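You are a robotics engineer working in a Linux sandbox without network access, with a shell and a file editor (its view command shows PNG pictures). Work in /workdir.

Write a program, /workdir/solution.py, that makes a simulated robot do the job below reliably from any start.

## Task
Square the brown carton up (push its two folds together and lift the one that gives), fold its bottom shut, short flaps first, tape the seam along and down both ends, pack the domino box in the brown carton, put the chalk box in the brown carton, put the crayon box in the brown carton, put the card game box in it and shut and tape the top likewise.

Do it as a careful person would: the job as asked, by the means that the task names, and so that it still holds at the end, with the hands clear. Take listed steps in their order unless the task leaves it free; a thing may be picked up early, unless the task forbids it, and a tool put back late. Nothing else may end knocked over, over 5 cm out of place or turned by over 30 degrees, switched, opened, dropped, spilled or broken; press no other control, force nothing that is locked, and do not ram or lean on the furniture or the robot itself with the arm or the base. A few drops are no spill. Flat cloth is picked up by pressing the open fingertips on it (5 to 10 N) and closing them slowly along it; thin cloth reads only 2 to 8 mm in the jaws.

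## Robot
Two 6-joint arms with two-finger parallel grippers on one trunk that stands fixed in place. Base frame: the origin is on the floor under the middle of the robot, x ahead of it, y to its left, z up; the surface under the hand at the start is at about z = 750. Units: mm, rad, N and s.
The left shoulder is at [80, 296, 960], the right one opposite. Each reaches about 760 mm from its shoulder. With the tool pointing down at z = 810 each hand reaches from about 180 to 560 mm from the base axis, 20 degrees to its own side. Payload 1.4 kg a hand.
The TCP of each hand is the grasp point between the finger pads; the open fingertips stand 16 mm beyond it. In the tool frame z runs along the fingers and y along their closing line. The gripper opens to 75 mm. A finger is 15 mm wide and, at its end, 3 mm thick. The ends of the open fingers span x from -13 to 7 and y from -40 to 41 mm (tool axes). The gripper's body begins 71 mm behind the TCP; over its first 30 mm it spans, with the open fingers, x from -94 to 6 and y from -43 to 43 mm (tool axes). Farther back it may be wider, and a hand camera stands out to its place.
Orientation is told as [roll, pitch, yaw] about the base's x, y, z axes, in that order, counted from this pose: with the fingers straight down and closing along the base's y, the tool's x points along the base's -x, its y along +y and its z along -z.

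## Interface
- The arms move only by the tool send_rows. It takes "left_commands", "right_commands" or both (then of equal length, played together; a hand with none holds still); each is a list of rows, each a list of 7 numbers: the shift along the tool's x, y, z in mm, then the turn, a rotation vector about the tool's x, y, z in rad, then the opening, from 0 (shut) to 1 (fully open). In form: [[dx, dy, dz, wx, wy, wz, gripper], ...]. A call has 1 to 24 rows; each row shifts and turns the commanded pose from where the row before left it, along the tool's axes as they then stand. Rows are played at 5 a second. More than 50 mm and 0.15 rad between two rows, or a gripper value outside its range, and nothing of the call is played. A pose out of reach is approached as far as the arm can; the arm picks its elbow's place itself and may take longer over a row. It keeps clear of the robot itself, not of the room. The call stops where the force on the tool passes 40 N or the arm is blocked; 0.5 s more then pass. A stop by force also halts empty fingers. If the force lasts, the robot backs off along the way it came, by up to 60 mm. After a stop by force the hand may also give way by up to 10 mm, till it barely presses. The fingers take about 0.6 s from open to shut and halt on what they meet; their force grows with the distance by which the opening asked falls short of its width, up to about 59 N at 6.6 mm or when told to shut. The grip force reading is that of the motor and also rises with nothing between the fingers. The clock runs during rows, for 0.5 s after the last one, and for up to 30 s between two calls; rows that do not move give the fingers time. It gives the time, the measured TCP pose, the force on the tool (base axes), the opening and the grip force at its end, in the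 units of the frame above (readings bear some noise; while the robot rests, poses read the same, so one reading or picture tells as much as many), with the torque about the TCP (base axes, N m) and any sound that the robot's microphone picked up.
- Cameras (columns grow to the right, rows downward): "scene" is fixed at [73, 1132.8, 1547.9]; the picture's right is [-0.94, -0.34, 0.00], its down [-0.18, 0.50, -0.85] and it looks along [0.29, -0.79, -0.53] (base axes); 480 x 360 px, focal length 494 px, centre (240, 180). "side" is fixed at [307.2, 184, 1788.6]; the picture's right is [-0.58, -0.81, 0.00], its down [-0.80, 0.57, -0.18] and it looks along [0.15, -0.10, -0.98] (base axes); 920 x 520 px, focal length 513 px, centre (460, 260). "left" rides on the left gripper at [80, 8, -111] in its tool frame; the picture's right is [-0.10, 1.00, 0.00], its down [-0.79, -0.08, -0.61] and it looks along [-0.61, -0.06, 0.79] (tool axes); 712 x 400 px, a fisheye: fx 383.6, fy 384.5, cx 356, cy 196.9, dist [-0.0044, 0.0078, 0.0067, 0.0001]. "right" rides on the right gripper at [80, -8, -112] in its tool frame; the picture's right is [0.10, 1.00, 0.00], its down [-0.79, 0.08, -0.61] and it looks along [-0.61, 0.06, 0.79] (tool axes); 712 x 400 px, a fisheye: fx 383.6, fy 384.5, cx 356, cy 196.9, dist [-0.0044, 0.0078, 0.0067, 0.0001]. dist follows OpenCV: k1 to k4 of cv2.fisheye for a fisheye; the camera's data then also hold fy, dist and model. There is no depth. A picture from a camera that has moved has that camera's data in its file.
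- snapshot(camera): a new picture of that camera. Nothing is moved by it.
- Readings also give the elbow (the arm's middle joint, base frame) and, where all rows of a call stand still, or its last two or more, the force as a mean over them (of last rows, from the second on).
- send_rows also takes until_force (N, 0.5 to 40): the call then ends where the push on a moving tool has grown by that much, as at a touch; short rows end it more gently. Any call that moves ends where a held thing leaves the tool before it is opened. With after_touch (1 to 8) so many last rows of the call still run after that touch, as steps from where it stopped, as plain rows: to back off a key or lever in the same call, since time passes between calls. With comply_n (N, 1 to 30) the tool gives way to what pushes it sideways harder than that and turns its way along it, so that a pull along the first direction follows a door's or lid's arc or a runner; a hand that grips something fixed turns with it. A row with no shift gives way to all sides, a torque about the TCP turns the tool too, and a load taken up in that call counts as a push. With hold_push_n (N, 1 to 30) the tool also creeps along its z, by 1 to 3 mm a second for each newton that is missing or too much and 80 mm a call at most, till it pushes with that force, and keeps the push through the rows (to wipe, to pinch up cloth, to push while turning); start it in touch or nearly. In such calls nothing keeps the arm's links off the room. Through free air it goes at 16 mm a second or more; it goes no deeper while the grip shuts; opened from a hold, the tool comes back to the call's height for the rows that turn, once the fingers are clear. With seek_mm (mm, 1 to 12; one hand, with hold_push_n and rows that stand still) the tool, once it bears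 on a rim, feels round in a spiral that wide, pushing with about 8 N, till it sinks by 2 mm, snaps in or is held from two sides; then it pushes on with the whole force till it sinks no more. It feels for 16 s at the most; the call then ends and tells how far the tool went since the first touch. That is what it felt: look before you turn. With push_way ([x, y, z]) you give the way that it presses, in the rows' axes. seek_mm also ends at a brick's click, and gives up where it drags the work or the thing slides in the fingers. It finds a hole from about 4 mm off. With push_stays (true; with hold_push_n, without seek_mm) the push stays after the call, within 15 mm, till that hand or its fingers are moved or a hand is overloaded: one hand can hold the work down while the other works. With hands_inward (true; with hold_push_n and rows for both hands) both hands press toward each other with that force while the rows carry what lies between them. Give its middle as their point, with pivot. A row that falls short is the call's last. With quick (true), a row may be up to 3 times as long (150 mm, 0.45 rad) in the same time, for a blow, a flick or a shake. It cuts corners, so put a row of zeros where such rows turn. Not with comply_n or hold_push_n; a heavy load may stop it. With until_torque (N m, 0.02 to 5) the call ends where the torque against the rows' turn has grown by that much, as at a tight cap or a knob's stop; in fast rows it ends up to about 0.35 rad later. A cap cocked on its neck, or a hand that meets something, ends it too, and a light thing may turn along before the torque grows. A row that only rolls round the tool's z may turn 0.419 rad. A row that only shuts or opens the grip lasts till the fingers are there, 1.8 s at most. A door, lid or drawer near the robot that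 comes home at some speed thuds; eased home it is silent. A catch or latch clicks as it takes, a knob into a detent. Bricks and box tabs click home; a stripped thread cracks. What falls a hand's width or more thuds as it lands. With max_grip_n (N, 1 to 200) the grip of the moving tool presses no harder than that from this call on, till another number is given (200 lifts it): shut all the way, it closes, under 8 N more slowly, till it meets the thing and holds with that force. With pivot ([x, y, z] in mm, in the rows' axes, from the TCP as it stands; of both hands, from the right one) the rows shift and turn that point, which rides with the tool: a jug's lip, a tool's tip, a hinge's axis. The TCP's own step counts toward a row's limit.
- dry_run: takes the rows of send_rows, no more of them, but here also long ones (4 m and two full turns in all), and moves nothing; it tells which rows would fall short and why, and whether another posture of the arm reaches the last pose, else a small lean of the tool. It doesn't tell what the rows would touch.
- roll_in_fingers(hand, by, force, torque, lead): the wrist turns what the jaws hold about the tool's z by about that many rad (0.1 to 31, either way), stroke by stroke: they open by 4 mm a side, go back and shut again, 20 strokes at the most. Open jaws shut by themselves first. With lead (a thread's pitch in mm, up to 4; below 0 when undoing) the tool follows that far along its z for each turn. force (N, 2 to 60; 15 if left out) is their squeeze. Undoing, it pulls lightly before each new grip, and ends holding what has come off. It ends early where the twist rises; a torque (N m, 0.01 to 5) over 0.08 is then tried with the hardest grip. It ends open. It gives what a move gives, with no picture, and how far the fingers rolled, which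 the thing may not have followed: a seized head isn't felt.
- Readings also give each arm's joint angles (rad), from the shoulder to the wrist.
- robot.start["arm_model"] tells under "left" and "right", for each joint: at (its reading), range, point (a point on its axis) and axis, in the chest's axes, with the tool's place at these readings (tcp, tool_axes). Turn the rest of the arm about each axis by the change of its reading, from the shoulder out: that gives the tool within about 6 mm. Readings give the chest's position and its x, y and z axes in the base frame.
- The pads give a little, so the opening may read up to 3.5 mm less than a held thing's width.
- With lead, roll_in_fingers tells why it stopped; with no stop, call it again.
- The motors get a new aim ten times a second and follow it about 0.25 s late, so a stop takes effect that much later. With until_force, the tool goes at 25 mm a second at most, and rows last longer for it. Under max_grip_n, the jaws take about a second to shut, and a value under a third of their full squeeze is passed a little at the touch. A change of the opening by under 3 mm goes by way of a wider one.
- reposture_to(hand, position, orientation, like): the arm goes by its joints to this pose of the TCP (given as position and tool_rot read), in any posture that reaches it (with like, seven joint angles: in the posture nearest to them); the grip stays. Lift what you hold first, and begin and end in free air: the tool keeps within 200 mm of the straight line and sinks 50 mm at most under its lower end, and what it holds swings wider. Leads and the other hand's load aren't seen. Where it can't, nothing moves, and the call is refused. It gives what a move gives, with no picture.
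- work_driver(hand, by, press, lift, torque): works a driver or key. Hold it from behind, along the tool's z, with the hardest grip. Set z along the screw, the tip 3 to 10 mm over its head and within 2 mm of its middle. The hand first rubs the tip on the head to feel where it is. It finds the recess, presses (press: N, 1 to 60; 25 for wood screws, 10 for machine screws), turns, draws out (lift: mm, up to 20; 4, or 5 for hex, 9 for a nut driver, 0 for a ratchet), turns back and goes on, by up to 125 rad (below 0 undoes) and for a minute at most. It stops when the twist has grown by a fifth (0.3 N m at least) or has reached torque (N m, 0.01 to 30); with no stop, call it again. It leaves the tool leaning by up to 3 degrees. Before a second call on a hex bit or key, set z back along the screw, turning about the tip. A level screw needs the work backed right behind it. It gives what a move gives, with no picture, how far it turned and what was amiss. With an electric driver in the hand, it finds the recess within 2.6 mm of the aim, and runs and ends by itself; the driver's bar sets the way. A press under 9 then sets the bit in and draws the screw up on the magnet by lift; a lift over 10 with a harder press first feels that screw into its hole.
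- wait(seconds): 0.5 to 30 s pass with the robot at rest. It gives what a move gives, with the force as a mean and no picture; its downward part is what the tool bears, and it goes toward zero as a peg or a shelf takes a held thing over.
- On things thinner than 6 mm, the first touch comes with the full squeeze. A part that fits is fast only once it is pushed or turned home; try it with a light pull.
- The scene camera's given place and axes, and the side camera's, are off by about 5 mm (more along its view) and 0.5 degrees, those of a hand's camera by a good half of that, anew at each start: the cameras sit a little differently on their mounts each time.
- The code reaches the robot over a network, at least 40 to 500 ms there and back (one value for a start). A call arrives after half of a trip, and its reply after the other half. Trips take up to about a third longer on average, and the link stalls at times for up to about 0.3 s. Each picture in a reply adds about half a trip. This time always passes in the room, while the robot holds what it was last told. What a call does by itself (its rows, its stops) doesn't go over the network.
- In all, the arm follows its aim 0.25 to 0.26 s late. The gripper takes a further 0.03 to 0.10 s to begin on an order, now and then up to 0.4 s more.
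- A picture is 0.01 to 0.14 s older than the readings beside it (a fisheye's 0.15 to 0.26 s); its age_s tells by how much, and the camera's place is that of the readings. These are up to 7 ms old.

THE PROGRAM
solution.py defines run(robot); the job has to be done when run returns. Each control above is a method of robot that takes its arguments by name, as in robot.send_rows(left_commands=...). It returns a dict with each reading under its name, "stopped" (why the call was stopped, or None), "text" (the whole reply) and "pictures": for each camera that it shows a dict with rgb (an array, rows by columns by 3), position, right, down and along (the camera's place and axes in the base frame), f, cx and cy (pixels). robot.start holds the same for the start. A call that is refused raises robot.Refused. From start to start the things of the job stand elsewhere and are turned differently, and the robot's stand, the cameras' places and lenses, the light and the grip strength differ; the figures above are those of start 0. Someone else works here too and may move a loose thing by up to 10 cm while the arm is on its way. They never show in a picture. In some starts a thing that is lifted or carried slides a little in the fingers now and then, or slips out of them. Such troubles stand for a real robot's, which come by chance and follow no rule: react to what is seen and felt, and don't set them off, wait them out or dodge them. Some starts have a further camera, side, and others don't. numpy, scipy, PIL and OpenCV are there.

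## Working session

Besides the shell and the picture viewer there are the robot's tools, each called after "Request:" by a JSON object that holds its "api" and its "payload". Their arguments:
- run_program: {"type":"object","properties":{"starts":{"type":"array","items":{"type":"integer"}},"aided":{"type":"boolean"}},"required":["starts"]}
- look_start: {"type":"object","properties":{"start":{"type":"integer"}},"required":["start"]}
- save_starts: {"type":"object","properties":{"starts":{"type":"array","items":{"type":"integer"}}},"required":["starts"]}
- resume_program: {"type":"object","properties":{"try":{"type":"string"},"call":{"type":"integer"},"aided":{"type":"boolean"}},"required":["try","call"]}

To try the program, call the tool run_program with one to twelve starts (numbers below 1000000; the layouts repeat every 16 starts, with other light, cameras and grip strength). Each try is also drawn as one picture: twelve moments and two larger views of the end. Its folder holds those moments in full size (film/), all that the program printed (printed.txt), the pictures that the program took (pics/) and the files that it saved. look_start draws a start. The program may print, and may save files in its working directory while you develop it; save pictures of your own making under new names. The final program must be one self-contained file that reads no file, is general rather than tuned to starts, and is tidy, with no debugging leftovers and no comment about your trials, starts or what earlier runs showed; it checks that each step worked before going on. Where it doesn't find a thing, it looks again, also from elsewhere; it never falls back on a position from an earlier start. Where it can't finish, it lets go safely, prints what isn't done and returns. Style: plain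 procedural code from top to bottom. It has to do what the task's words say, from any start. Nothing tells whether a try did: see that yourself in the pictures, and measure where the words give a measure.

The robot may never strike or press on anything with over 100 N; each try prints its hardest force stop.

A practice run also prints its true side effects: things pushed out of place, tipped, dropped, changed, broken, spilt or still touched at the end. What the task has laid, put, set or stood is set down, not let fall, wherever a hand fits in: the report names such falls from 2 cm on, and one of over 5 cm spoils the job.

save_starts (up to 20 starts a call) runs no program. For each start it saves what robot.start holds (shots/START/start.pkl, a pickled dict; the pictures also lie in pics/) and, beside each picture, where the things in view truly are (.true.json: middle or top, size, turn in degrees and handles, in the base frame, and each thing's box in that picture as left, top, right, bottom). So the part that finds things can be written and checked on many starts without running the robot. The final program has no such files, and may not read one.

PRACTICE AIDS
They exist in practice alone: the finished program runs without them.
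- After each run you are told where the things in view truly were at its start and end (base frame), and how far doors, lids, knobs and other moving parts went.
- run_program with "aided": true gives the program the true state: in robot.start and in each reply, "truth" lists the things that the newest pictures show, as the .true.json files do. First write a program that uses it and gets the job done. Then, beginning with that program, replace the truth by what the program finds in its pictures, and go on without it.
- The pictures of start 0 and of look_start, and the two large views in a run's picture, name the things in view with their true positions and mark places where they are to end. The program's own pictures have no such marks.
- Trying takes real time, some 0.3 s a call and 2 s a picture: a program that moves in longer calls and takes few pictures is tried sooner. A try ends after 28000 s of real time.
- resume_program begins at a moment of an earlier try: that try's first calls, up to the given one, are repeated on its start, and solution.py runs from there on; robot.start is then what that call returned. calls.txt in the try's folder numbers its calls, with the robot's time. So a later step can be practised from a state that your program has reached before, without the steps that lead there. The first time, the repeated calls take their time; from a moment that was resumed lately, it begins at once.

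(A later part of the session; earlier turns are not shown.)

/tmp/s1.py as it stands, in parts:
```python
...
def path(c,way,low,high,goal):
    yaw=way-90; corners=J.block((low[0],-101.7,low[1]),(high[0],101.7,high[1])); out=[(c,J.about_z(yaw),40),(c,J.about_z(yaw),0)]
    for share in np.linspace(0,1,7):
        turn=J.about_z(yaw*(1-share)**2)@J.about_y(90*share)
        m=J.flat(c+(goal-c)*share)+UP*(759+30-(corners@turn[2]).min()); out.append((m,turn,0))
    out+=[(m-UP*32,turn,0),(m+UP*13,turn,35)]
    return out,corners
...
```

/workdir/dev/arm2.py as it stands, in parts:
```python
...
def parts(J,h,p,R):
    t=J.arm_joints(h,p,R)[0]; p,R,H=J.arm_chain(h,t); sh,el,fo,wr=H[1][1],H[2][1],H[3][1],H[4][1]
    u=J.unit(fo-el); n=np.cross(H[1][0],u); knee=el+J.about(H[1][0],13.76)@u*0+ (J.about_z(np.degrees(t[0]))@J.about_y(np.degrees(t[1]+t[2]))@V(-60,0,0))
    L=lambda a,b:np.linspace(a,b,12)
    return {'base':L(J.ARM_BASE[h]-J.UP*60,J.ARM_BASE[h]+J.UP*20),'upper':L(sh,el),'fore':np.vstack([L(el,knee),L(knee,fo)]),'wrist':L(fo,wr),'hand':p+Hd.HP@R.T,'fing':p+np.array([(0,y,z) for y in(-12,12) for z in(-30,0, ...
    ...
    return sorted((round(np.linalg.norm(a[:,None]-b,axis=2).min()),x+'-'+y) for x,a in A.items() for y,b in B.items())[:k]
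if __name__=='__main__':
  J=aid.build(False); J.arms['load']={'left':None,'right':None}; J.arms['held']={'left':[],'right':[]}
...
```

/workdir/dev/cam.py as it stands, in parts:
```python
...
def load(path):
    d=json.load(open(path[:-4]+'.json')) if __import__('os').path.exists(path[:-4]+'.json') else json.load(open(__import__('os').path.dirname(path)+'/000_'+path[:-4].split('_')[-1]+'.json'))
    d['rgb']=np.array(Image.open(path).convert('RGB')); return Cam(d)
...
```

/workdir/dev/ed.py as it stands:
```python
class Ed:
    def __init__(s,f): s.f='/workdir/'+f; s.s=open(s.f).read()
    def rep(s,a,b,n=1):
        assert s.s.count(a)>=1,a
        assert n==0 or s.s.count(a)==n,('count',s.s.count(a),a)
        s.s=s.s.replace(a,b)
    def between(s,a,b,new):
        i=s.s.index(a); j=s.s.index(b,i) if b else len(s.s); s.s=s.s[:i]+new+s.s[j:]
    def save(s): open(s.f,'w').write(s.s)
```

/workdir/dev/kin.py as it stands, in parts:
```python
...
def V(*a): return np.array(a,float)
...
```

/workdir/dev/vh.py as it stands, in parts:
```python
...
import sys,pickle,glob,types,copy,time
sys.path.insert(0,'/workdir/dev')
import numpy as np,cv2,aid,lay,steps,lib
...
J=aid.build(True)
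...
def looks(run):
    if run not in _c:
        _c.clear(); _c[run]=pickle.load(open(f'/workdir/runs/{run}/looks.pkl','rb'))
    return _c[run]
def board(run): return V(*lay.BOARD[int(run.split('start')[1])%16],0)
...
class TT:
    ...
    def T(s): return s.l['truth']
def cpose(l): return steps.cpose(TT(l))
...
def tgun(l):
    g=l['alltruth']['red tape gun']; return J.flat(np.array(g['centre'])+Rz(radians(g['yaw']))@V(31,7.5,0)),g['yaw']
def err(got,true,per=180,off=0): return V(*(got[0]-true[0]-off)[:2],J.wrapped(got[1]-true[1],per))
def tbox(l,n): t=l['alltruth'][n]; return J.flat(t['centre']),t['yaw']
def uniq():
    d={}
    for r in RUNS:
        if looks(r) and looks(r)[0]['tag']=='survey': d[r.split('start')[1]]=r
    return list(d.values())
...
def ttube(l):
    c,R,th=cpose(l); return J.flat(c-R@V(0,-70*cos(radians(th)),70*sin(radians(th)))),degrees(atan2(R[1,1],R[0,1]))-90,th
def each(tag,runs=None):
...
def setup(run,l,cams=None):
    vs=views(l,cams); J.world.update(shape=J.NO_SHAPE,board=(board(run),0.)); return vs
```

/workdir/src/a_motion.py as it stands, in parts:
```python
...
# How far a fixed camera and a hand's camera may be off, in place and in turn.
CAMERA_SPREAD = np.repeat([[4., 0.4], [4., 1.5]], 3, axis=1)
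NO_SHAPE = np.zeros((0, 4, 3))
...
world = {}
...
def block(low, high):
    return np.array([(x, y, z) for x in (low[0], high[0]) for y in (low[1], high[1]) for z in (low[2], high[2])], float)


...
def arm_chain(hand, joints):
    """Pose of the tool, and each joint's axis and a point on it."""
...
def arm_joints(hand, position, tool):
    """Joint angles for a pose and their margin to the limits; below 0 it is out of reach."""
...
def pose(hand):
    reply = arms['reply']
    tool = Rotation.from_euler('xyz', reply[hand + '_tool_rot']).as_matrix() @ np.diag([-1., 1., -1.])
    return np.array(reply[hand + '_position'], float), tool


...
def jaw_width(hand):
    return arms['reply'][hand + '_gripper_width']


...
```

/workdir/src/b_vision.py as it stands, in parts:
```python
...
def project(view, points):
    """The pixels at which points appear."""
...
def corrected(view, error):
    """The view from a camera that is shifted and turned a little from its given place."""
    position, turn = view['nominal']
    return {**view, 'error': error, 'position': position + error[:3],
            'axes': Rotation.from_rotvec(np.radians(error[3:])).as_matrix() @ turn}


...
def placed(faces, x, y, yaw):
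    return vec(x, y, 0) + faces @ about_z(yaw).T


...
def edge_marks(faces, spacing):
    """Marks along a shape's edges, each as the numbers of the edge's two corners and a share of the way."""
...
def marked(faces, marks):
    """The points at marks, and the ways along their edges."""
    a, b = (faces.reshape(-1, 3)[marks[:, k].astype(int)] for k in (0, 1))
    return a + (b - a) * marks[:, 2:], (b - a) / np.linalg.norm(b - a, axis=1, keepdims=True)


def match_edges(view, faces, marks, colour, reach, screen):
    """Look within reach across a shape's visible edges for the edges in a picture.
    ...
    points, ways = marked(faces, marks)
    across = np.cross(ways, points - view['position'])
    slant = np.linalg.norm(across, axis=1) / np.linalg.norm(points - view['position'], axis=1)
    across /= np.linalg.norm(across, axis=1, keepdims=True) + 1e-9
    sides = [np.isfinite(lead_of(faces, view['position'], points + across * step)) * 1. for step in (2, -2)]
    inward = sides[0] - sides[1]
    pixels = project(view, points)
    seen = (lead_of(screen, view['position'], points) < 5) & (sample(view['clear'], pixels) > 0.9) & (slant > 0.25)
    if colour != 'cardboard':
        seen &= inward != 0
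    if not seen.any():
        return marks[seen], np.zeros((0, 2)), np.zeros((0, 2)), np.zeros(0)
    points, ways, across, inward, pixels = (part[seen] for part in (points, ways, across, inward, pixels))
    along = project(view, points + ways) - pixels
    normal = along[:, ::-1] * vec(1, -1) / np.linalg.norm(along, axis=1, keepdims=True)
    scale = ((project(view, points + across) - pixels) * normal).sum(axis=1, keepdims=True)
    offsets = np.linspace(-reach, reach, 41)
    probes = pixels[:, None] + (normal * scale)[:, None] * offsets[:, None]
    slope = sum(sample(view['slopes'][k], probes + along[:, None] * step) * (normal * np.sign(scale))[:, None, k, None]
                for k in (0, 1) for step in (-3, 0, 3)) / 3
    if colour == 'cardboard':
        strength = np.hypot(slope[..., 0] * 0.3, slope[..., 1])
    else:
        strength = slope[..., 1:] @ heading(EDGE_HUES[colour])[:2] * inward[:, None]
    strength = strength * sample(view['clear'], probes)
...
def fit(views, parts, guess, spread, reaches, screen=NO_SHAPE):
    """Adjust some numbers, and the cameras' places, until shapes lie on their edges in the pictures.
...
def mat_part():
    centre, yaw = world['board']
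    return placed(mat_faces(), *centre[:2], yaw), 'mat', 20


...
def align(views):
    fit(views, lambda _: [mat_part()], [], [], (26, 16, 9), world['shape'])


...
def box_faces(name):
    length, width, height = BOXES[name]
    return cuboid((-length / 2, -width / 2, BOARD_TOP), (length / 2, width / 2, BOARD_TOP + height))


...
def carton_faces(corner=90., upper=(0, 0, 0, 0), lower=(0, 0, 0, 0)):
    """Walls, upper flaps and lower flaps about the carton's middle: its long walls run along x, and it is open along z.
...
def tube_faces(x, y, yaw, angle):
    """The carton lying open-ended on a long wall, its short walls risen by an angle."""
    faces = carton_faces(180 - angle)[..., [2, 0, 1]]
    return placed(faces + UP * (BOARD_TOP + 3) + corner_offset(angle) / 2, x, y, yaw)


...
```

View /workdir/v/a.png

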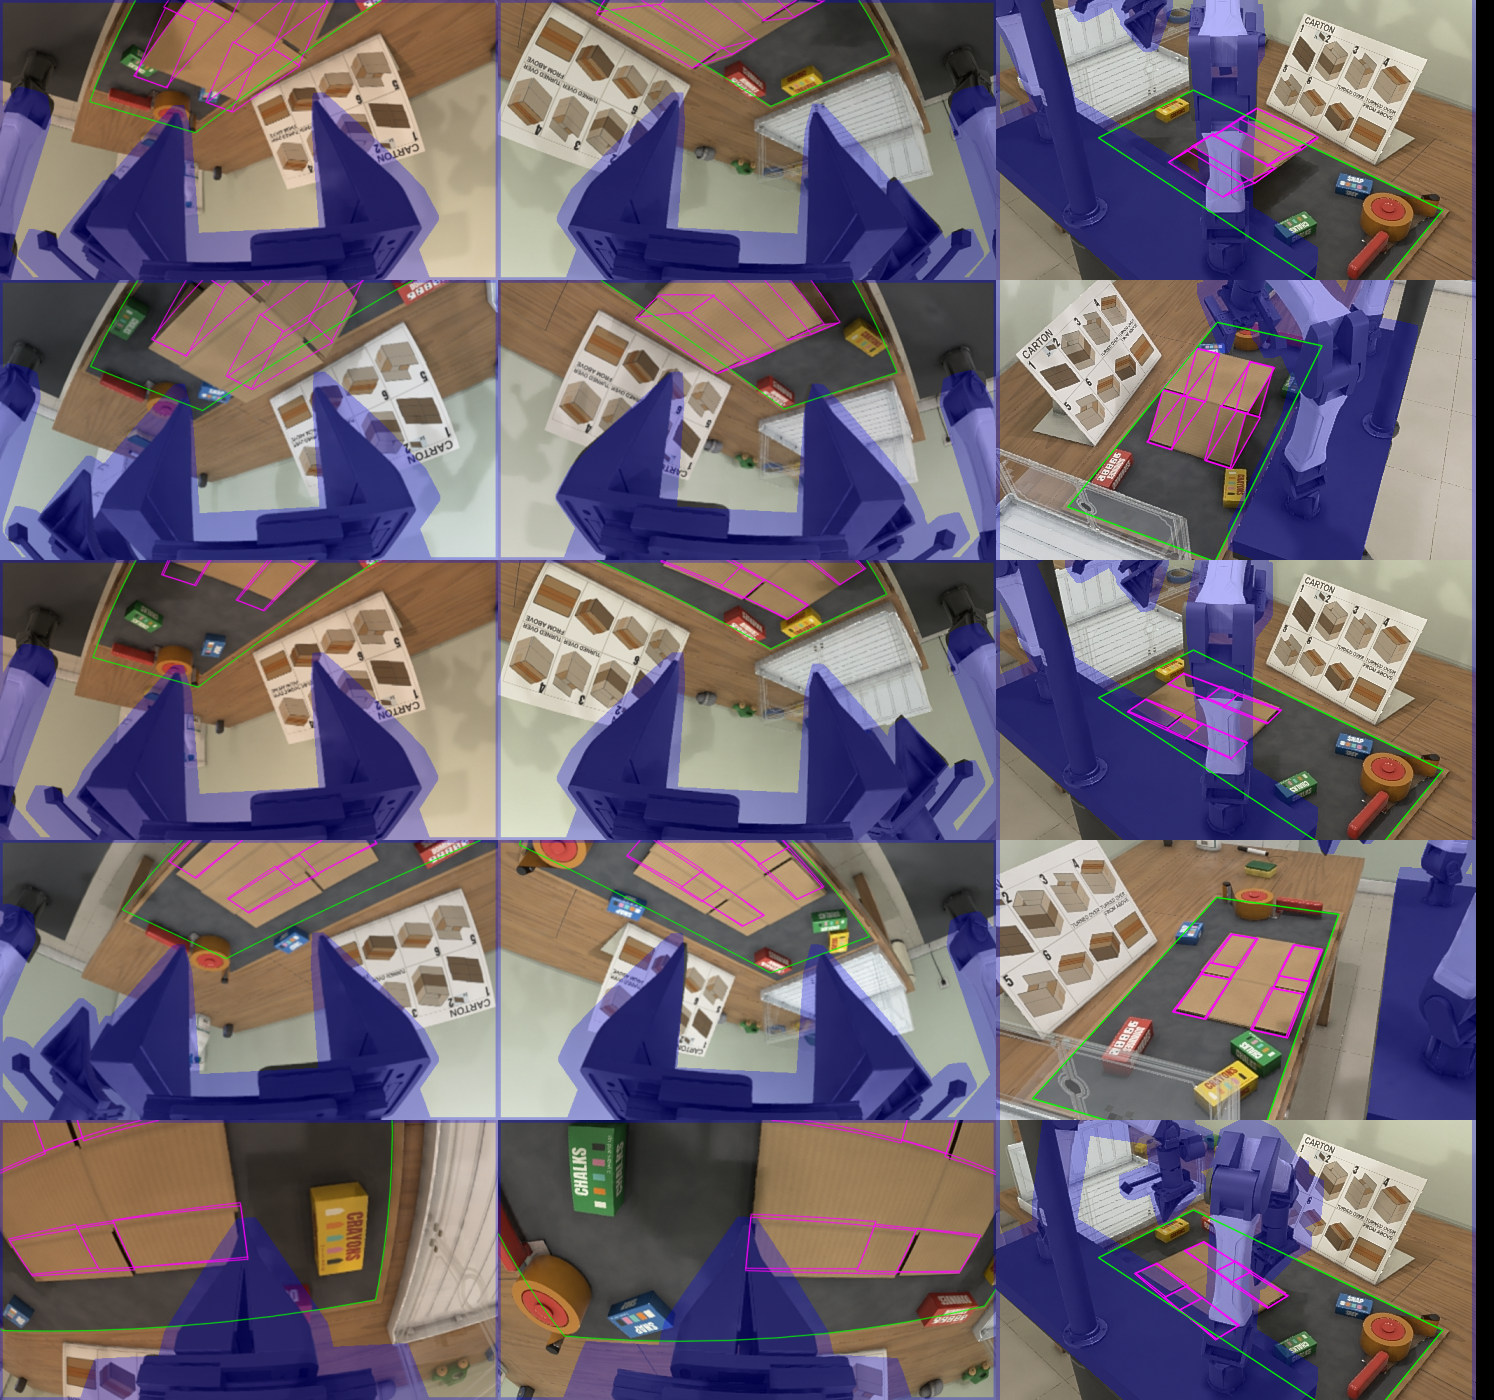

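```bash
cd /workdir; python - <<'E'
import sys; sys.path.insert(0,'/workdir/dev')
from ed import Ed
e=Ed('src/b_vision.py')
e.rep("offsets = np.linspace(-reach, reach, 41)","offsets = np.linspace(-reach, reach, 21 + 2 * reach)")
e.rep("[], [], (26, 16, 9), world['shape'])","[], [], (60, 40, 26, 16, 9), world['shape'])")
e.save()
e=Ed('src/a_motion.py')
e.rep("[[4., 0.4], [4., 1.5]]","[[4., 0.4], [5., 2.5]]")
e.save()
E
cat > dev/t9.py <<'E'
from vh import *
for run in sys.argv[1:]:
  for i,l in enumerate(looks(run)[:16]):
    vs=setup(run,l,['left','right']); J.align(vs); s=f"{i} {l['tag'][:6]:6s}"
    for v in vs:
        h=v['name']; p,R=J.pose(h); _,sup=J.fit([v],lambda _:[J.mat_part()],[],[],(6,))
        s+=f" | {h[0]} {v['error'][:3]} tool-axes rot {R.T@v['error'][3:]} {sup:.1f} age {l['pics'][h]['age_s']:.2f}"
    print(s)
E
python dev/t9.py 048_start11 049_start25
```

```text
0 survey | l [ 0.8  0.5 -1.4] tool-axes rot [ 1.4  2.2 -0.5] 0.8 age 0.23 | r [-0.3 -3.6  1.9] tool-axes rot [-1.4  2.2  1.3] 0.8 age 0.17
1 box ch | l [-0.2  0.3 -1.3] tool-axes rot [ 2.1  2.1 -0.2] 0.6 age 0.23
2 tube   | l [-0.3  0.6  0.2] tool-axes rot [ 1.4  2.1 -0.8] 0.7 age 0.23 | r [-0.9 -1.4  0.2] tool-axes rot [0.3 2.3 2.2] 0.7 age 0.18
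3 tube   | l [ 2.9 -2.2 -0.5] tool-axes rot [2.5 2.  0.1] 0.5 age 0.26 | r [-1.5 -1.4 -1.4] tool-axes rot [-0.5  2.6  1.2] 0.8 age 0.19
4 tube   | l [ 0.6  0.3 -0.1] tool-axes rot [ 0.6 -2.4 -1.8] 0.3 age 0.25 | r [-0.7 -1.6  0.4] tool-axes rot [-0.   2.2  2. ] 0.7 age 0.17
5 tube   | l [ 3.3 -2.6 -0.6] tool-axes rot [3. 2. 0.] 0.5 age 0.26 | r [-2.  -1.7 -1.4] tool-axes rot [-0.6  2.6  1.3] 0.8 age 0.18
6 tube   | l [ 0.1 -0.1  0.7] tool-axes rot [ 2.6 -0.3 -0.8] 0.5 age 0.25 | r [-1.4 -2.5  1.3] tool-axes rot [-0.1  2.3  1.8] 0.7 age 0.17
7 tube   | l [ 3.5 -2.7 -0.6] tool-axes rot [ 2.8  2.  -0. ] 0.5 age 0.23 | r [-2.3 -1.8 -1.3] tool-axes rot [-0.6  2.6  1.3] 0.8 age 0.16
8 tube   | l [ 0.2  0.4 -1. ] tool-axes rot [ 0.8 -2.1 -2.6] 0.5 age 0.26 | r [-1.4 -2.3  1.1] tool-axes rot [-0.1  2.2  1.9] 0.7 age 0.17
9 tube   | l [ 3.4 -2.7 -0.5] tool-axes rot [ 3.   2.  -0.1] 0.5 age 0.23 | r [-2.  -1.7 -1.4] tool-axes rot [-0.6  2.6  1.3] 0.8 age 0.17
10 tube   | l [-0.  -0.2  0.5] tool-axes rot [ 2.8 -0.  -0.9] 0.4 age 0.24 | r [-1.4 -1.9  0.7] tool-axes rot [0.1 2.2 2. ] 0.7 age 0.18
11 tube   | l [ 3.7 -2.9 -0.5] tool-axes rot [ 2.9  1.9 -0. ] 0.5 age 0.25 | r [-2.4 -1.7 -1.3] tool-axes rot [-0.6  2.6  1.3] 0.8 age 0.18
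12 tube   | l [ 0.2 -0.1  0.7] tool-axes rot [ 2.5 -0.6 -0.1] 0.3 age 0.25 | r [-0.8 -1.4  0.1] tool-axes rot [0.2 2.1 2.1] 0.7 age 0.17
13 tube   | l [ 3.2 -2.6 -0.6] tool-axes rot [ 2.9  2.  -0.1] 0.5 age 0.25 | r [-2.  -1.7 -1.3] tool-axes rot [-0.6  2.6  1.3] 0.8 age 0.17
14 tube   | l [ 0.1 -0.2  0.8] tool-axes rot [ 2.6 -0.2 -0.4] 0.3 age 0.24 | r [-0.8 -1.3  0. ] tool-axes rot [0.3 2.1 2.2] 0.7 age 0.15
15 tube   | l [ 3.  -2.5 -0.5] tool-axes rot [ 2.9  2.  -0.1] 0.5 age 0.25 | r [-1.9 -1.6 -1.3] tool-axes rot [-0.6  2.6  1.3] 0.8 age 0.17
0 survey | l [-4.5  7.7  8.2] tool-axes rot [ 1.4  2.8 -3.8] 0.6 age 0.21 | r [ 0.5  2.3 -1.7] tool-axes rot [ 0.4 -0.6 -0.9] 0.7 age 0.26
1 box do | l [-0.7 -0.2 -0.4] tool-axes rot [-0.5  1.4 -1.9] 0.7 age 0.20
2 box ch | r [-1.2  0.   1.4] tool-axes rot [ 0.4 -0.  -0.5] 0.7 age 0.23
3 tube   | l [-1.4 -0.4 -0.5] tool-axes rot [ 3.2  2.9 -1.3] 0.5 age 0.22 | r [0.7 0.5 0.3] tool-axes rot [-0.1 -0.8 -1.5] 0.5 age 0.25
4 tube   | l [ 1.5 -1.8 -1.4] tool-axes rot [ 1.6  3.1 -3.1] 0.5 age 0.21 | r [-0.8 -0.4  0.4] tool-axes rot [ 0.7 -0.4 -0.7] 0.6 age 0.24
5 tube   | l [ 2.  -2.2 -1.6] tool-axes rot [ 1.6  3.  -3. ] 0.6 age 0.21 | r [-0.7 -0.3  0.7] tool-axes rot [ 0.5 -0.3 -0.8] 0.5 age 0.24
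6 carton | l [-0.7 -0.2 -0.9] tool-axes rot [ 1.3  2.7 -3.3] 0.5 age 0.19 | r [-0.5 -0.1  0.4] tool-axes rot [ 0.5 -0.2 -0.8] 0.4 age 0.25
7 carton | l [ 0.7 -1.2 -1.3] tool-axes rot [ 1.4  2.7 -3.1] 0.5 age 0.21 | r [-1.1 -0.5  0.8] tool-axes rot [ 0.5 -0.4 -0.8] 0.5 age 0.25
8 carton | l [-0.4 -0.3 -1.1] tool-axes rot [ 1.   2.7 -3.5] 0.5 age 0.20 | r [-0.6 -0.1  0.7] tool-axes rot [ 0.5 -0.3 -0.9] 0.4 age 0.25
9 carton | l [ 0.9 -1.4 -1.3] tool-axes rot [ 1.5  2.7 -3. ] 0.5 age 0.21 | r [-0.9 -0.3  0.4] tool-axes rot [ 0.5 -0.4 -0.9] 0.5 age 0.22
10 gun    | r [0.2 1.  0.1] tool-axes rot [-0.3 -0.5 -1. ] 0.5 age 0.23
11 gun    | r [-0.3  3.1  0.2] tool-axes rot [-0.1 -0.3 -0.5] 0.5 age 0.24
12 roller | l [-2.2  1.2 -1.1] tool-axes rot [ 0.   3.5 -2.9] 0.6 age 0.20
13 carton | l [-2.1  1.1 -1.4] tool-axes rot [ 0.5  3.4 -2.6] 0.6 age 0.22 | r [0. 0. 0.] tool-axes rot [0. 0. 0.] 0.0 age 0.23
14 carton | l [-1.7  0.8 -1.2] tool-axes rot [ 0.3  3.7 -2.9] 0.5 age 0.21 | r [-1.  -0.3  0.6] tool-axes rot [ 0.5 -0.4 -0.8] 0.5 age 0.23
15 side   | l [-1.6  0.7 -1.2] tool-axes rot [ 0.   3.6 -2.9] 0.5 age 0.21 | r [-0.8 -0.3  0.5] tool-axes rot [ 0.5 -0.3 -0.8] 0.5 age 0.26
```

```bash
cd /workdir; cat > dev/t10.py <<'E'
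from vh import *
from scipy.spatial.transform import Rotation as Ro
def true_faces(l):
    o=cpose(l)
    if o is None: return J.NO_SHAPE
    c,R,th=o; T=l['alltruth']; g=lambda k,e:T.get(f'brown carton {k} {e} flap',{'now':0})['now']
    if abs(R[2,0])<.5 and l['tag'] in('tube','survey') or l['tag'].startswith('box') and abs(R[2,0])<.5: t=ttube(l); return J.tube_faces(*t[0][:2],t[1],t[2])
    F=J.carton_faces(180-th,[g(k,'top') for k in('back','right','front','left')],[g(k,'bottom') for k in('back','right','front','left')])
    return F[...,[2,0,1]]@R.T+c
def info(v,parts,screen):
    S=np.vstack([p[0] for p in parts]); H=np.zeros((6,6)); good=0;tot=0
    for faces,col,sp in parts:
        m=J.match_edges(v,faces,J.edge_marks(faces,sp),col,4,S); P=J.marked(faces,m[0])[0]
        f=lambda e:((J.project(J.corrected(v,e),P)-m[1])*m[2]).sum(1)
        if len(P)==0: continue
        r=f(v['error']); A=np.array([(f(v['error']+d*.01)-r)/.01 for d in np.eye(6)]).T; w=(m[3]>.3)*(abs(r)<2)/16; H+=A.T*w@A; good+=(w>0).sum(); tot+=len(w)
    return H,good,tot
def basis(h,v):
    p,R=J.pose(h); q=J.arm_joints(h,p,R)[0]; hg=J.arm_chain(h,q)[2]; C=v['nominal'][0]
    B=np.array([[*np.cross(a,C-pt)*pi/180,*a] for a,pt in hg]).T
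    M=np.block([[R,np.zeros((3,3))],[np.zeros((3,3)),R]])
    T=np.array([np.cross(a,p+R[:,2]*16-pt)*pi/180 for a,pt in hg]).T
    return np.hstack([B,M]),T,q
def collect(run):
    D={'left':[],'right':[]}; last={}
    for i,l in enumerate(looks(run)):
        for v in setup(run,l,['left','right']):
            h=v['name']; R=J.pose(h)[1]
            if h=='right' and J.jaw_width(h)>10 and J.jaw_width(h)<35: continue
            F=true_faces(l); parts=[J.mat_part()]+([(F,'cardboard',12)] if len(F) else [])
            for n in J.BOXES:
                if n in l['truth'] and n in l['world']['boxes'] or l['tag']=='survey' and n in l['truth']: c,y=tbox(l,n); parts.append((J.placed(J.box_faces(n),*c[:2],y),n,8))
            J.CAMERA_SPREAD[1]=[12,12,12,3,3,3]; best=None
            for e0 in [np.zeros(3)]+([R@last[h]] if h in last else []):
                vs=[J.corrected(v,np.r_[0,0,0,e0])]; J.fit(vs,lambda _:parts,[],[],(40,26,16,9,6,4,4)[(2 if e0.any() else 0):]); H,g,t=info(vs[0],parts,None)
                if best is None or g>best[0]: best=(g,t,H,vs[0])
            g,t,H,w=best
            if g>.5*t and g>40: last.setdefault(h,R.T@w['error'][3:]); D[h].append((i,l['tag'],w['error'],H+np.diag(1/J.CAMERA_SPREAD[1]**2),H,*basis(h,w)))
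    return D
if __name__=='__main__':
  for run in sys.argv[1:]:
    D=collect(run); pickle.dump(D,open(f'/tmp/cal_{run}.pkl','wb')); print(run,{h:len(d) for h,d in D.items()})
E
time python dev/t10.py 049_start16 049_start25 049_start23 048_start11 049_start14 044_start15 041_start0 040_start5 2>&1 | tail; cat > dev/t11.py <<'E'
import pickle,glob,numpy as np
np.set_printoptions(precision=1,suppress=True,linewidth=200)
for f in sorted(glob.glob('/tmp/cal_*.pkl')):
  for h,D in pickle.load(open(f,'rb')).items():
    S=np.r_[[2,2,2,2,2,2],[1.7]*3,[.2]*3]; A=np.diag(1/S**2); b=np.zeros(12); N=np.diag(np.r_[[1.5]*3,[.3]*3]**2); rows=[]
    for i,tag,e,Hp,H,B,T,q in D:
        Hr=H+np.eye(6)*1e-5; z=np.linalg.solve(Hr,Hp@e); W=np.linalg.inv(np.linalg.inv(Hr)+N); A+=B.T@W@B; b+=B.T@W@z; rows.append((z,W,B,T))
    x=np.linalg.solve(A,b); C=np.linalg.inv(A)
    chi=[(z-B@x)@W@(z-B@x) for z,W,B,T in rows]; chi0=[z@W@z for z,W,B,T in rows]
    tips=np.array([T@x[:6] for z,W,B,T in rows]); sd=np.sqrt(np.diag(rows[0][3]@C[:6,:6]@rows[0][3].T))
    print(f[9:-4],h[0],len(D),'q',x[:6],'m',x[6:],f'chi {np.median(chi0):.0f}->{np.median(chi):.1f} max {max(chi):.0f}','tip',tips.mean(0),'+-',sd)
E
python dev/t11.py
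```

```text
049_start16 {'left': 28, 'right': 25}
049_start25 {'left': 16, 'right': 16}
049_start23 {'left': 12, 'right': 12}
048_start11 {'left': 15, 'right': 15}
049_start14 {'left': 10, 'right': 10}
044_start15 {'left': 10, 'right': 10}
041_start0 {'left': 7, 'right': 10}
040_start5 {'left': 9, 'right': 8}
040_start5 l 9 q [ 0.9  0.6 -0.4  2.3  1.  -0.6] m [-2.4  2.3  3.4  0.   0.2 -0.1] chi 108->5.5 max 15 tip [-6.3  5.  -2.1] +- [1.3 1.  1.4]
040_start5 r 8 q [ 0.8 -0.8  0.7 -0.4  0.9 -3.1] m [ 0.1 -0.5 -0.4  0.2 -0.1 -0. ] chi 141->3.7 max 6 tip [-0.4 -1.7  0.6] +- [1.3 1.1 1.7]
041_start0 l 7 q [ 0.1  1.  -0.2  0.3 -1.3 -1.2] m [-0.5 -0.3  2.1 -0.   0.3 -0. ] chi 71->3.9 max 25 tip [ 1.6  2.5 -3.9] +- [1.7 1.2 1.6]
041_start0 r 10 q [-0.6 -0.1 -0.1  1.2 -0.   1.7] m [ 2.6  0.2  0.9 -0.1 -0.   0. ] chi 71->2.9 max 10 tip [-3.  -4.6  0.4] +- [1.5 1.1 1.8]
044_start15 l 10 q [-0.6 -0.3  0.6 -0.7 -2.5  1.4] m [ 1.1 -1.9  0.3 -0.1 -0.1  0.1] chi 95->1.9 max 12 tip [ 3.9  3.6 -1.2] +- [1.3 1.  1.4]
044_start15 r 10 q [-0.4 -0.1  1.4  0.6 -1.6 -0.4] m [-1.3 -2.1  3.   0.3 -0.1  0.1] chi 61->5.9 max 17 tip [-7.1  0.2 -5.8] +- [1.4 1.2 1.7]
048_start11 l 15 q [ 1.7  1.3 -2.1  3.3  2.   1.2] m [-1.6 -2.   4.2  0.1  0.4  0.1] chi 86->2.7 max 7 tip [-1.7  6.4  3.6] +- [1.3 0.9 1.2]
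048_start11 r 15 q [-1.5 -0.2  1.5  0.9 -1.2 -0.1] m [ 0.7  0.3  0.3 -0.1  0.1 -0. ] chi 86->1.2 max 7 tip [-5.9 -8.3 -6. ] +- [1.5 1.  1.5]
049_start14 l 10 q [-0.9 -0.5  1.2 -3.6 -1.4 -0.9] m [ 3.4 -5.4 -2.9 -0.2 -0.3  0.2] chi 129->4.6 max 19 tip [ 8.6 -7.1 -0.9] +- [1.4 1.1 1.4]
049_start14 r 10 q [ 0.4  0.7  0.   1.1  0.6 -3.7] m [-3.7 -1.7  2.6  0.2 -0.2  0. ] chi 195->4.0 max 12 tip [-1.9 -3.2 -4.2] +- [1.3 1.2 1.5]
049_start16 l 28 q [ 0.3  0.5 -0.7  1.3 -1.1 -0.9] m [ 0.7  2.   7.1  0.   0.3 -0.1] chi 68->3.7 max 22 tip [-0.7  4.9 -0.4] +- [0.9 0.6 1.2]
049_start16 r 25 q [-0.6 -0.7  0.7  1.  -0.5  1.9] m [-0.6 -2.4  3.4  0.1  0.   0.1] chi 88->2.0 max 8 tip [-5.9 -4.2 -0.6] +- [0.8 0.6 1.5]
049_start23 l 12 q [-0.6 -3.2  4.4 -4.9  0.4  0.4] m [ 0.  -2.2 -3.3 -0.1 -0.4  0.1] chi 146->7.2 max 22 tip [ 0.1 -5.4 -2.1] +- [1.6 1.1 1.3]
049_start23 r 12 q [-0.7 -1.5  1.4 -2.1 -1.9  0.9] m [ 4.7  1.4  1.1  0.  -0.1 -0. ] chi 99->4.2 max 11 tip [0.8 3.8 1.5] +- [1.1 1.  1.5]
049_start25 l 16 q [ 1.2  0.3 -0.7  3.   0.4 -2.2] m [ 4.6  1.2  2.4 -0.   0.3 -0. ] chi 267->5.0 max 40 tip [-7.3  8.4 -0.5] +- [1.1 0.8 1.4]
049_start25 r 16 q [ 0.3 -0.1  0.3 -0.4  0.5 -0.4] m [-1.3  3.2  1.8  0.  -0.3 -0.1] chi 17->1.6 max 8 tip [ 0.7  0.1 -0.7] +- [1.2 1.1 1.4]
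real	0m43.101s
user	0m42.743s
sys	0m0.310s
```

```bash
cd /workdir; cat > dev/t12.py <<'E'
from vh import *
from t10 import true_faces
J.CAMERA_SPREAD[:]=[[3,3,3,.4,.4,.4],[5,5,5,2.5,2.5,2.5]]
E=[]
for run in uniq():
    l=looks(run)[0]; vs=setup(run,l); J.align(vs); b=board(run)
    def parts(n):
        x,y=188+n[0],428+n[1]; return [(np.array([[(x,y,759),(-x,y,759),(-x,-y,759),(x,-y,759)]])+b,'mat',20)]
    n,s=J.fit(vs,parts,[0,0],[5,5],(9,6,4)); E.append([*n,*[v['nominal'][1][:,2]@v['error'][:3] for v in vs[2:]]])
print('mat half size error',np.mean(E,0),np.std(E,0))
E=[]
for run,i,l in each('carton'):
    if run[:3]!='049': continue
    c,R,th=cpose(l); vs=setup(run,l); F=true_faces(l); L=(F-c)@R; J.world['shape']=F; J.align(vs)
    def parts(n): return [J.mat_part(),((L*(1+V(n[0]/121,n[1]/101.7,n[2]/71.7)))@R.T+c,'cardboard',12)]
    n,s=J.fit(vs,parts,[0,0,0],[5,5,5],(9,6,4,4)); E.append([*n,s*100,th])
print('carton half size error (height,long,short)',np.median(E,0),np.std(E,0),len(E),np.min(E,0),np.max(E,0))
E
python dev/t12.py
```

```text
mat half size error [-1.4 -1.8 -0.5  0. ] [0.5 1.4 1.2 0.9]
carton half size error (height,long,short) [ 1.9 -0.4  0.7 73.2 87.8] [0.8 0.8 1.1 8.3 0.8] 30 [ 0.8 -2.1 -2.  55.8 87.2] [ 4.   1.2  1.8 87.  89.9]
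```

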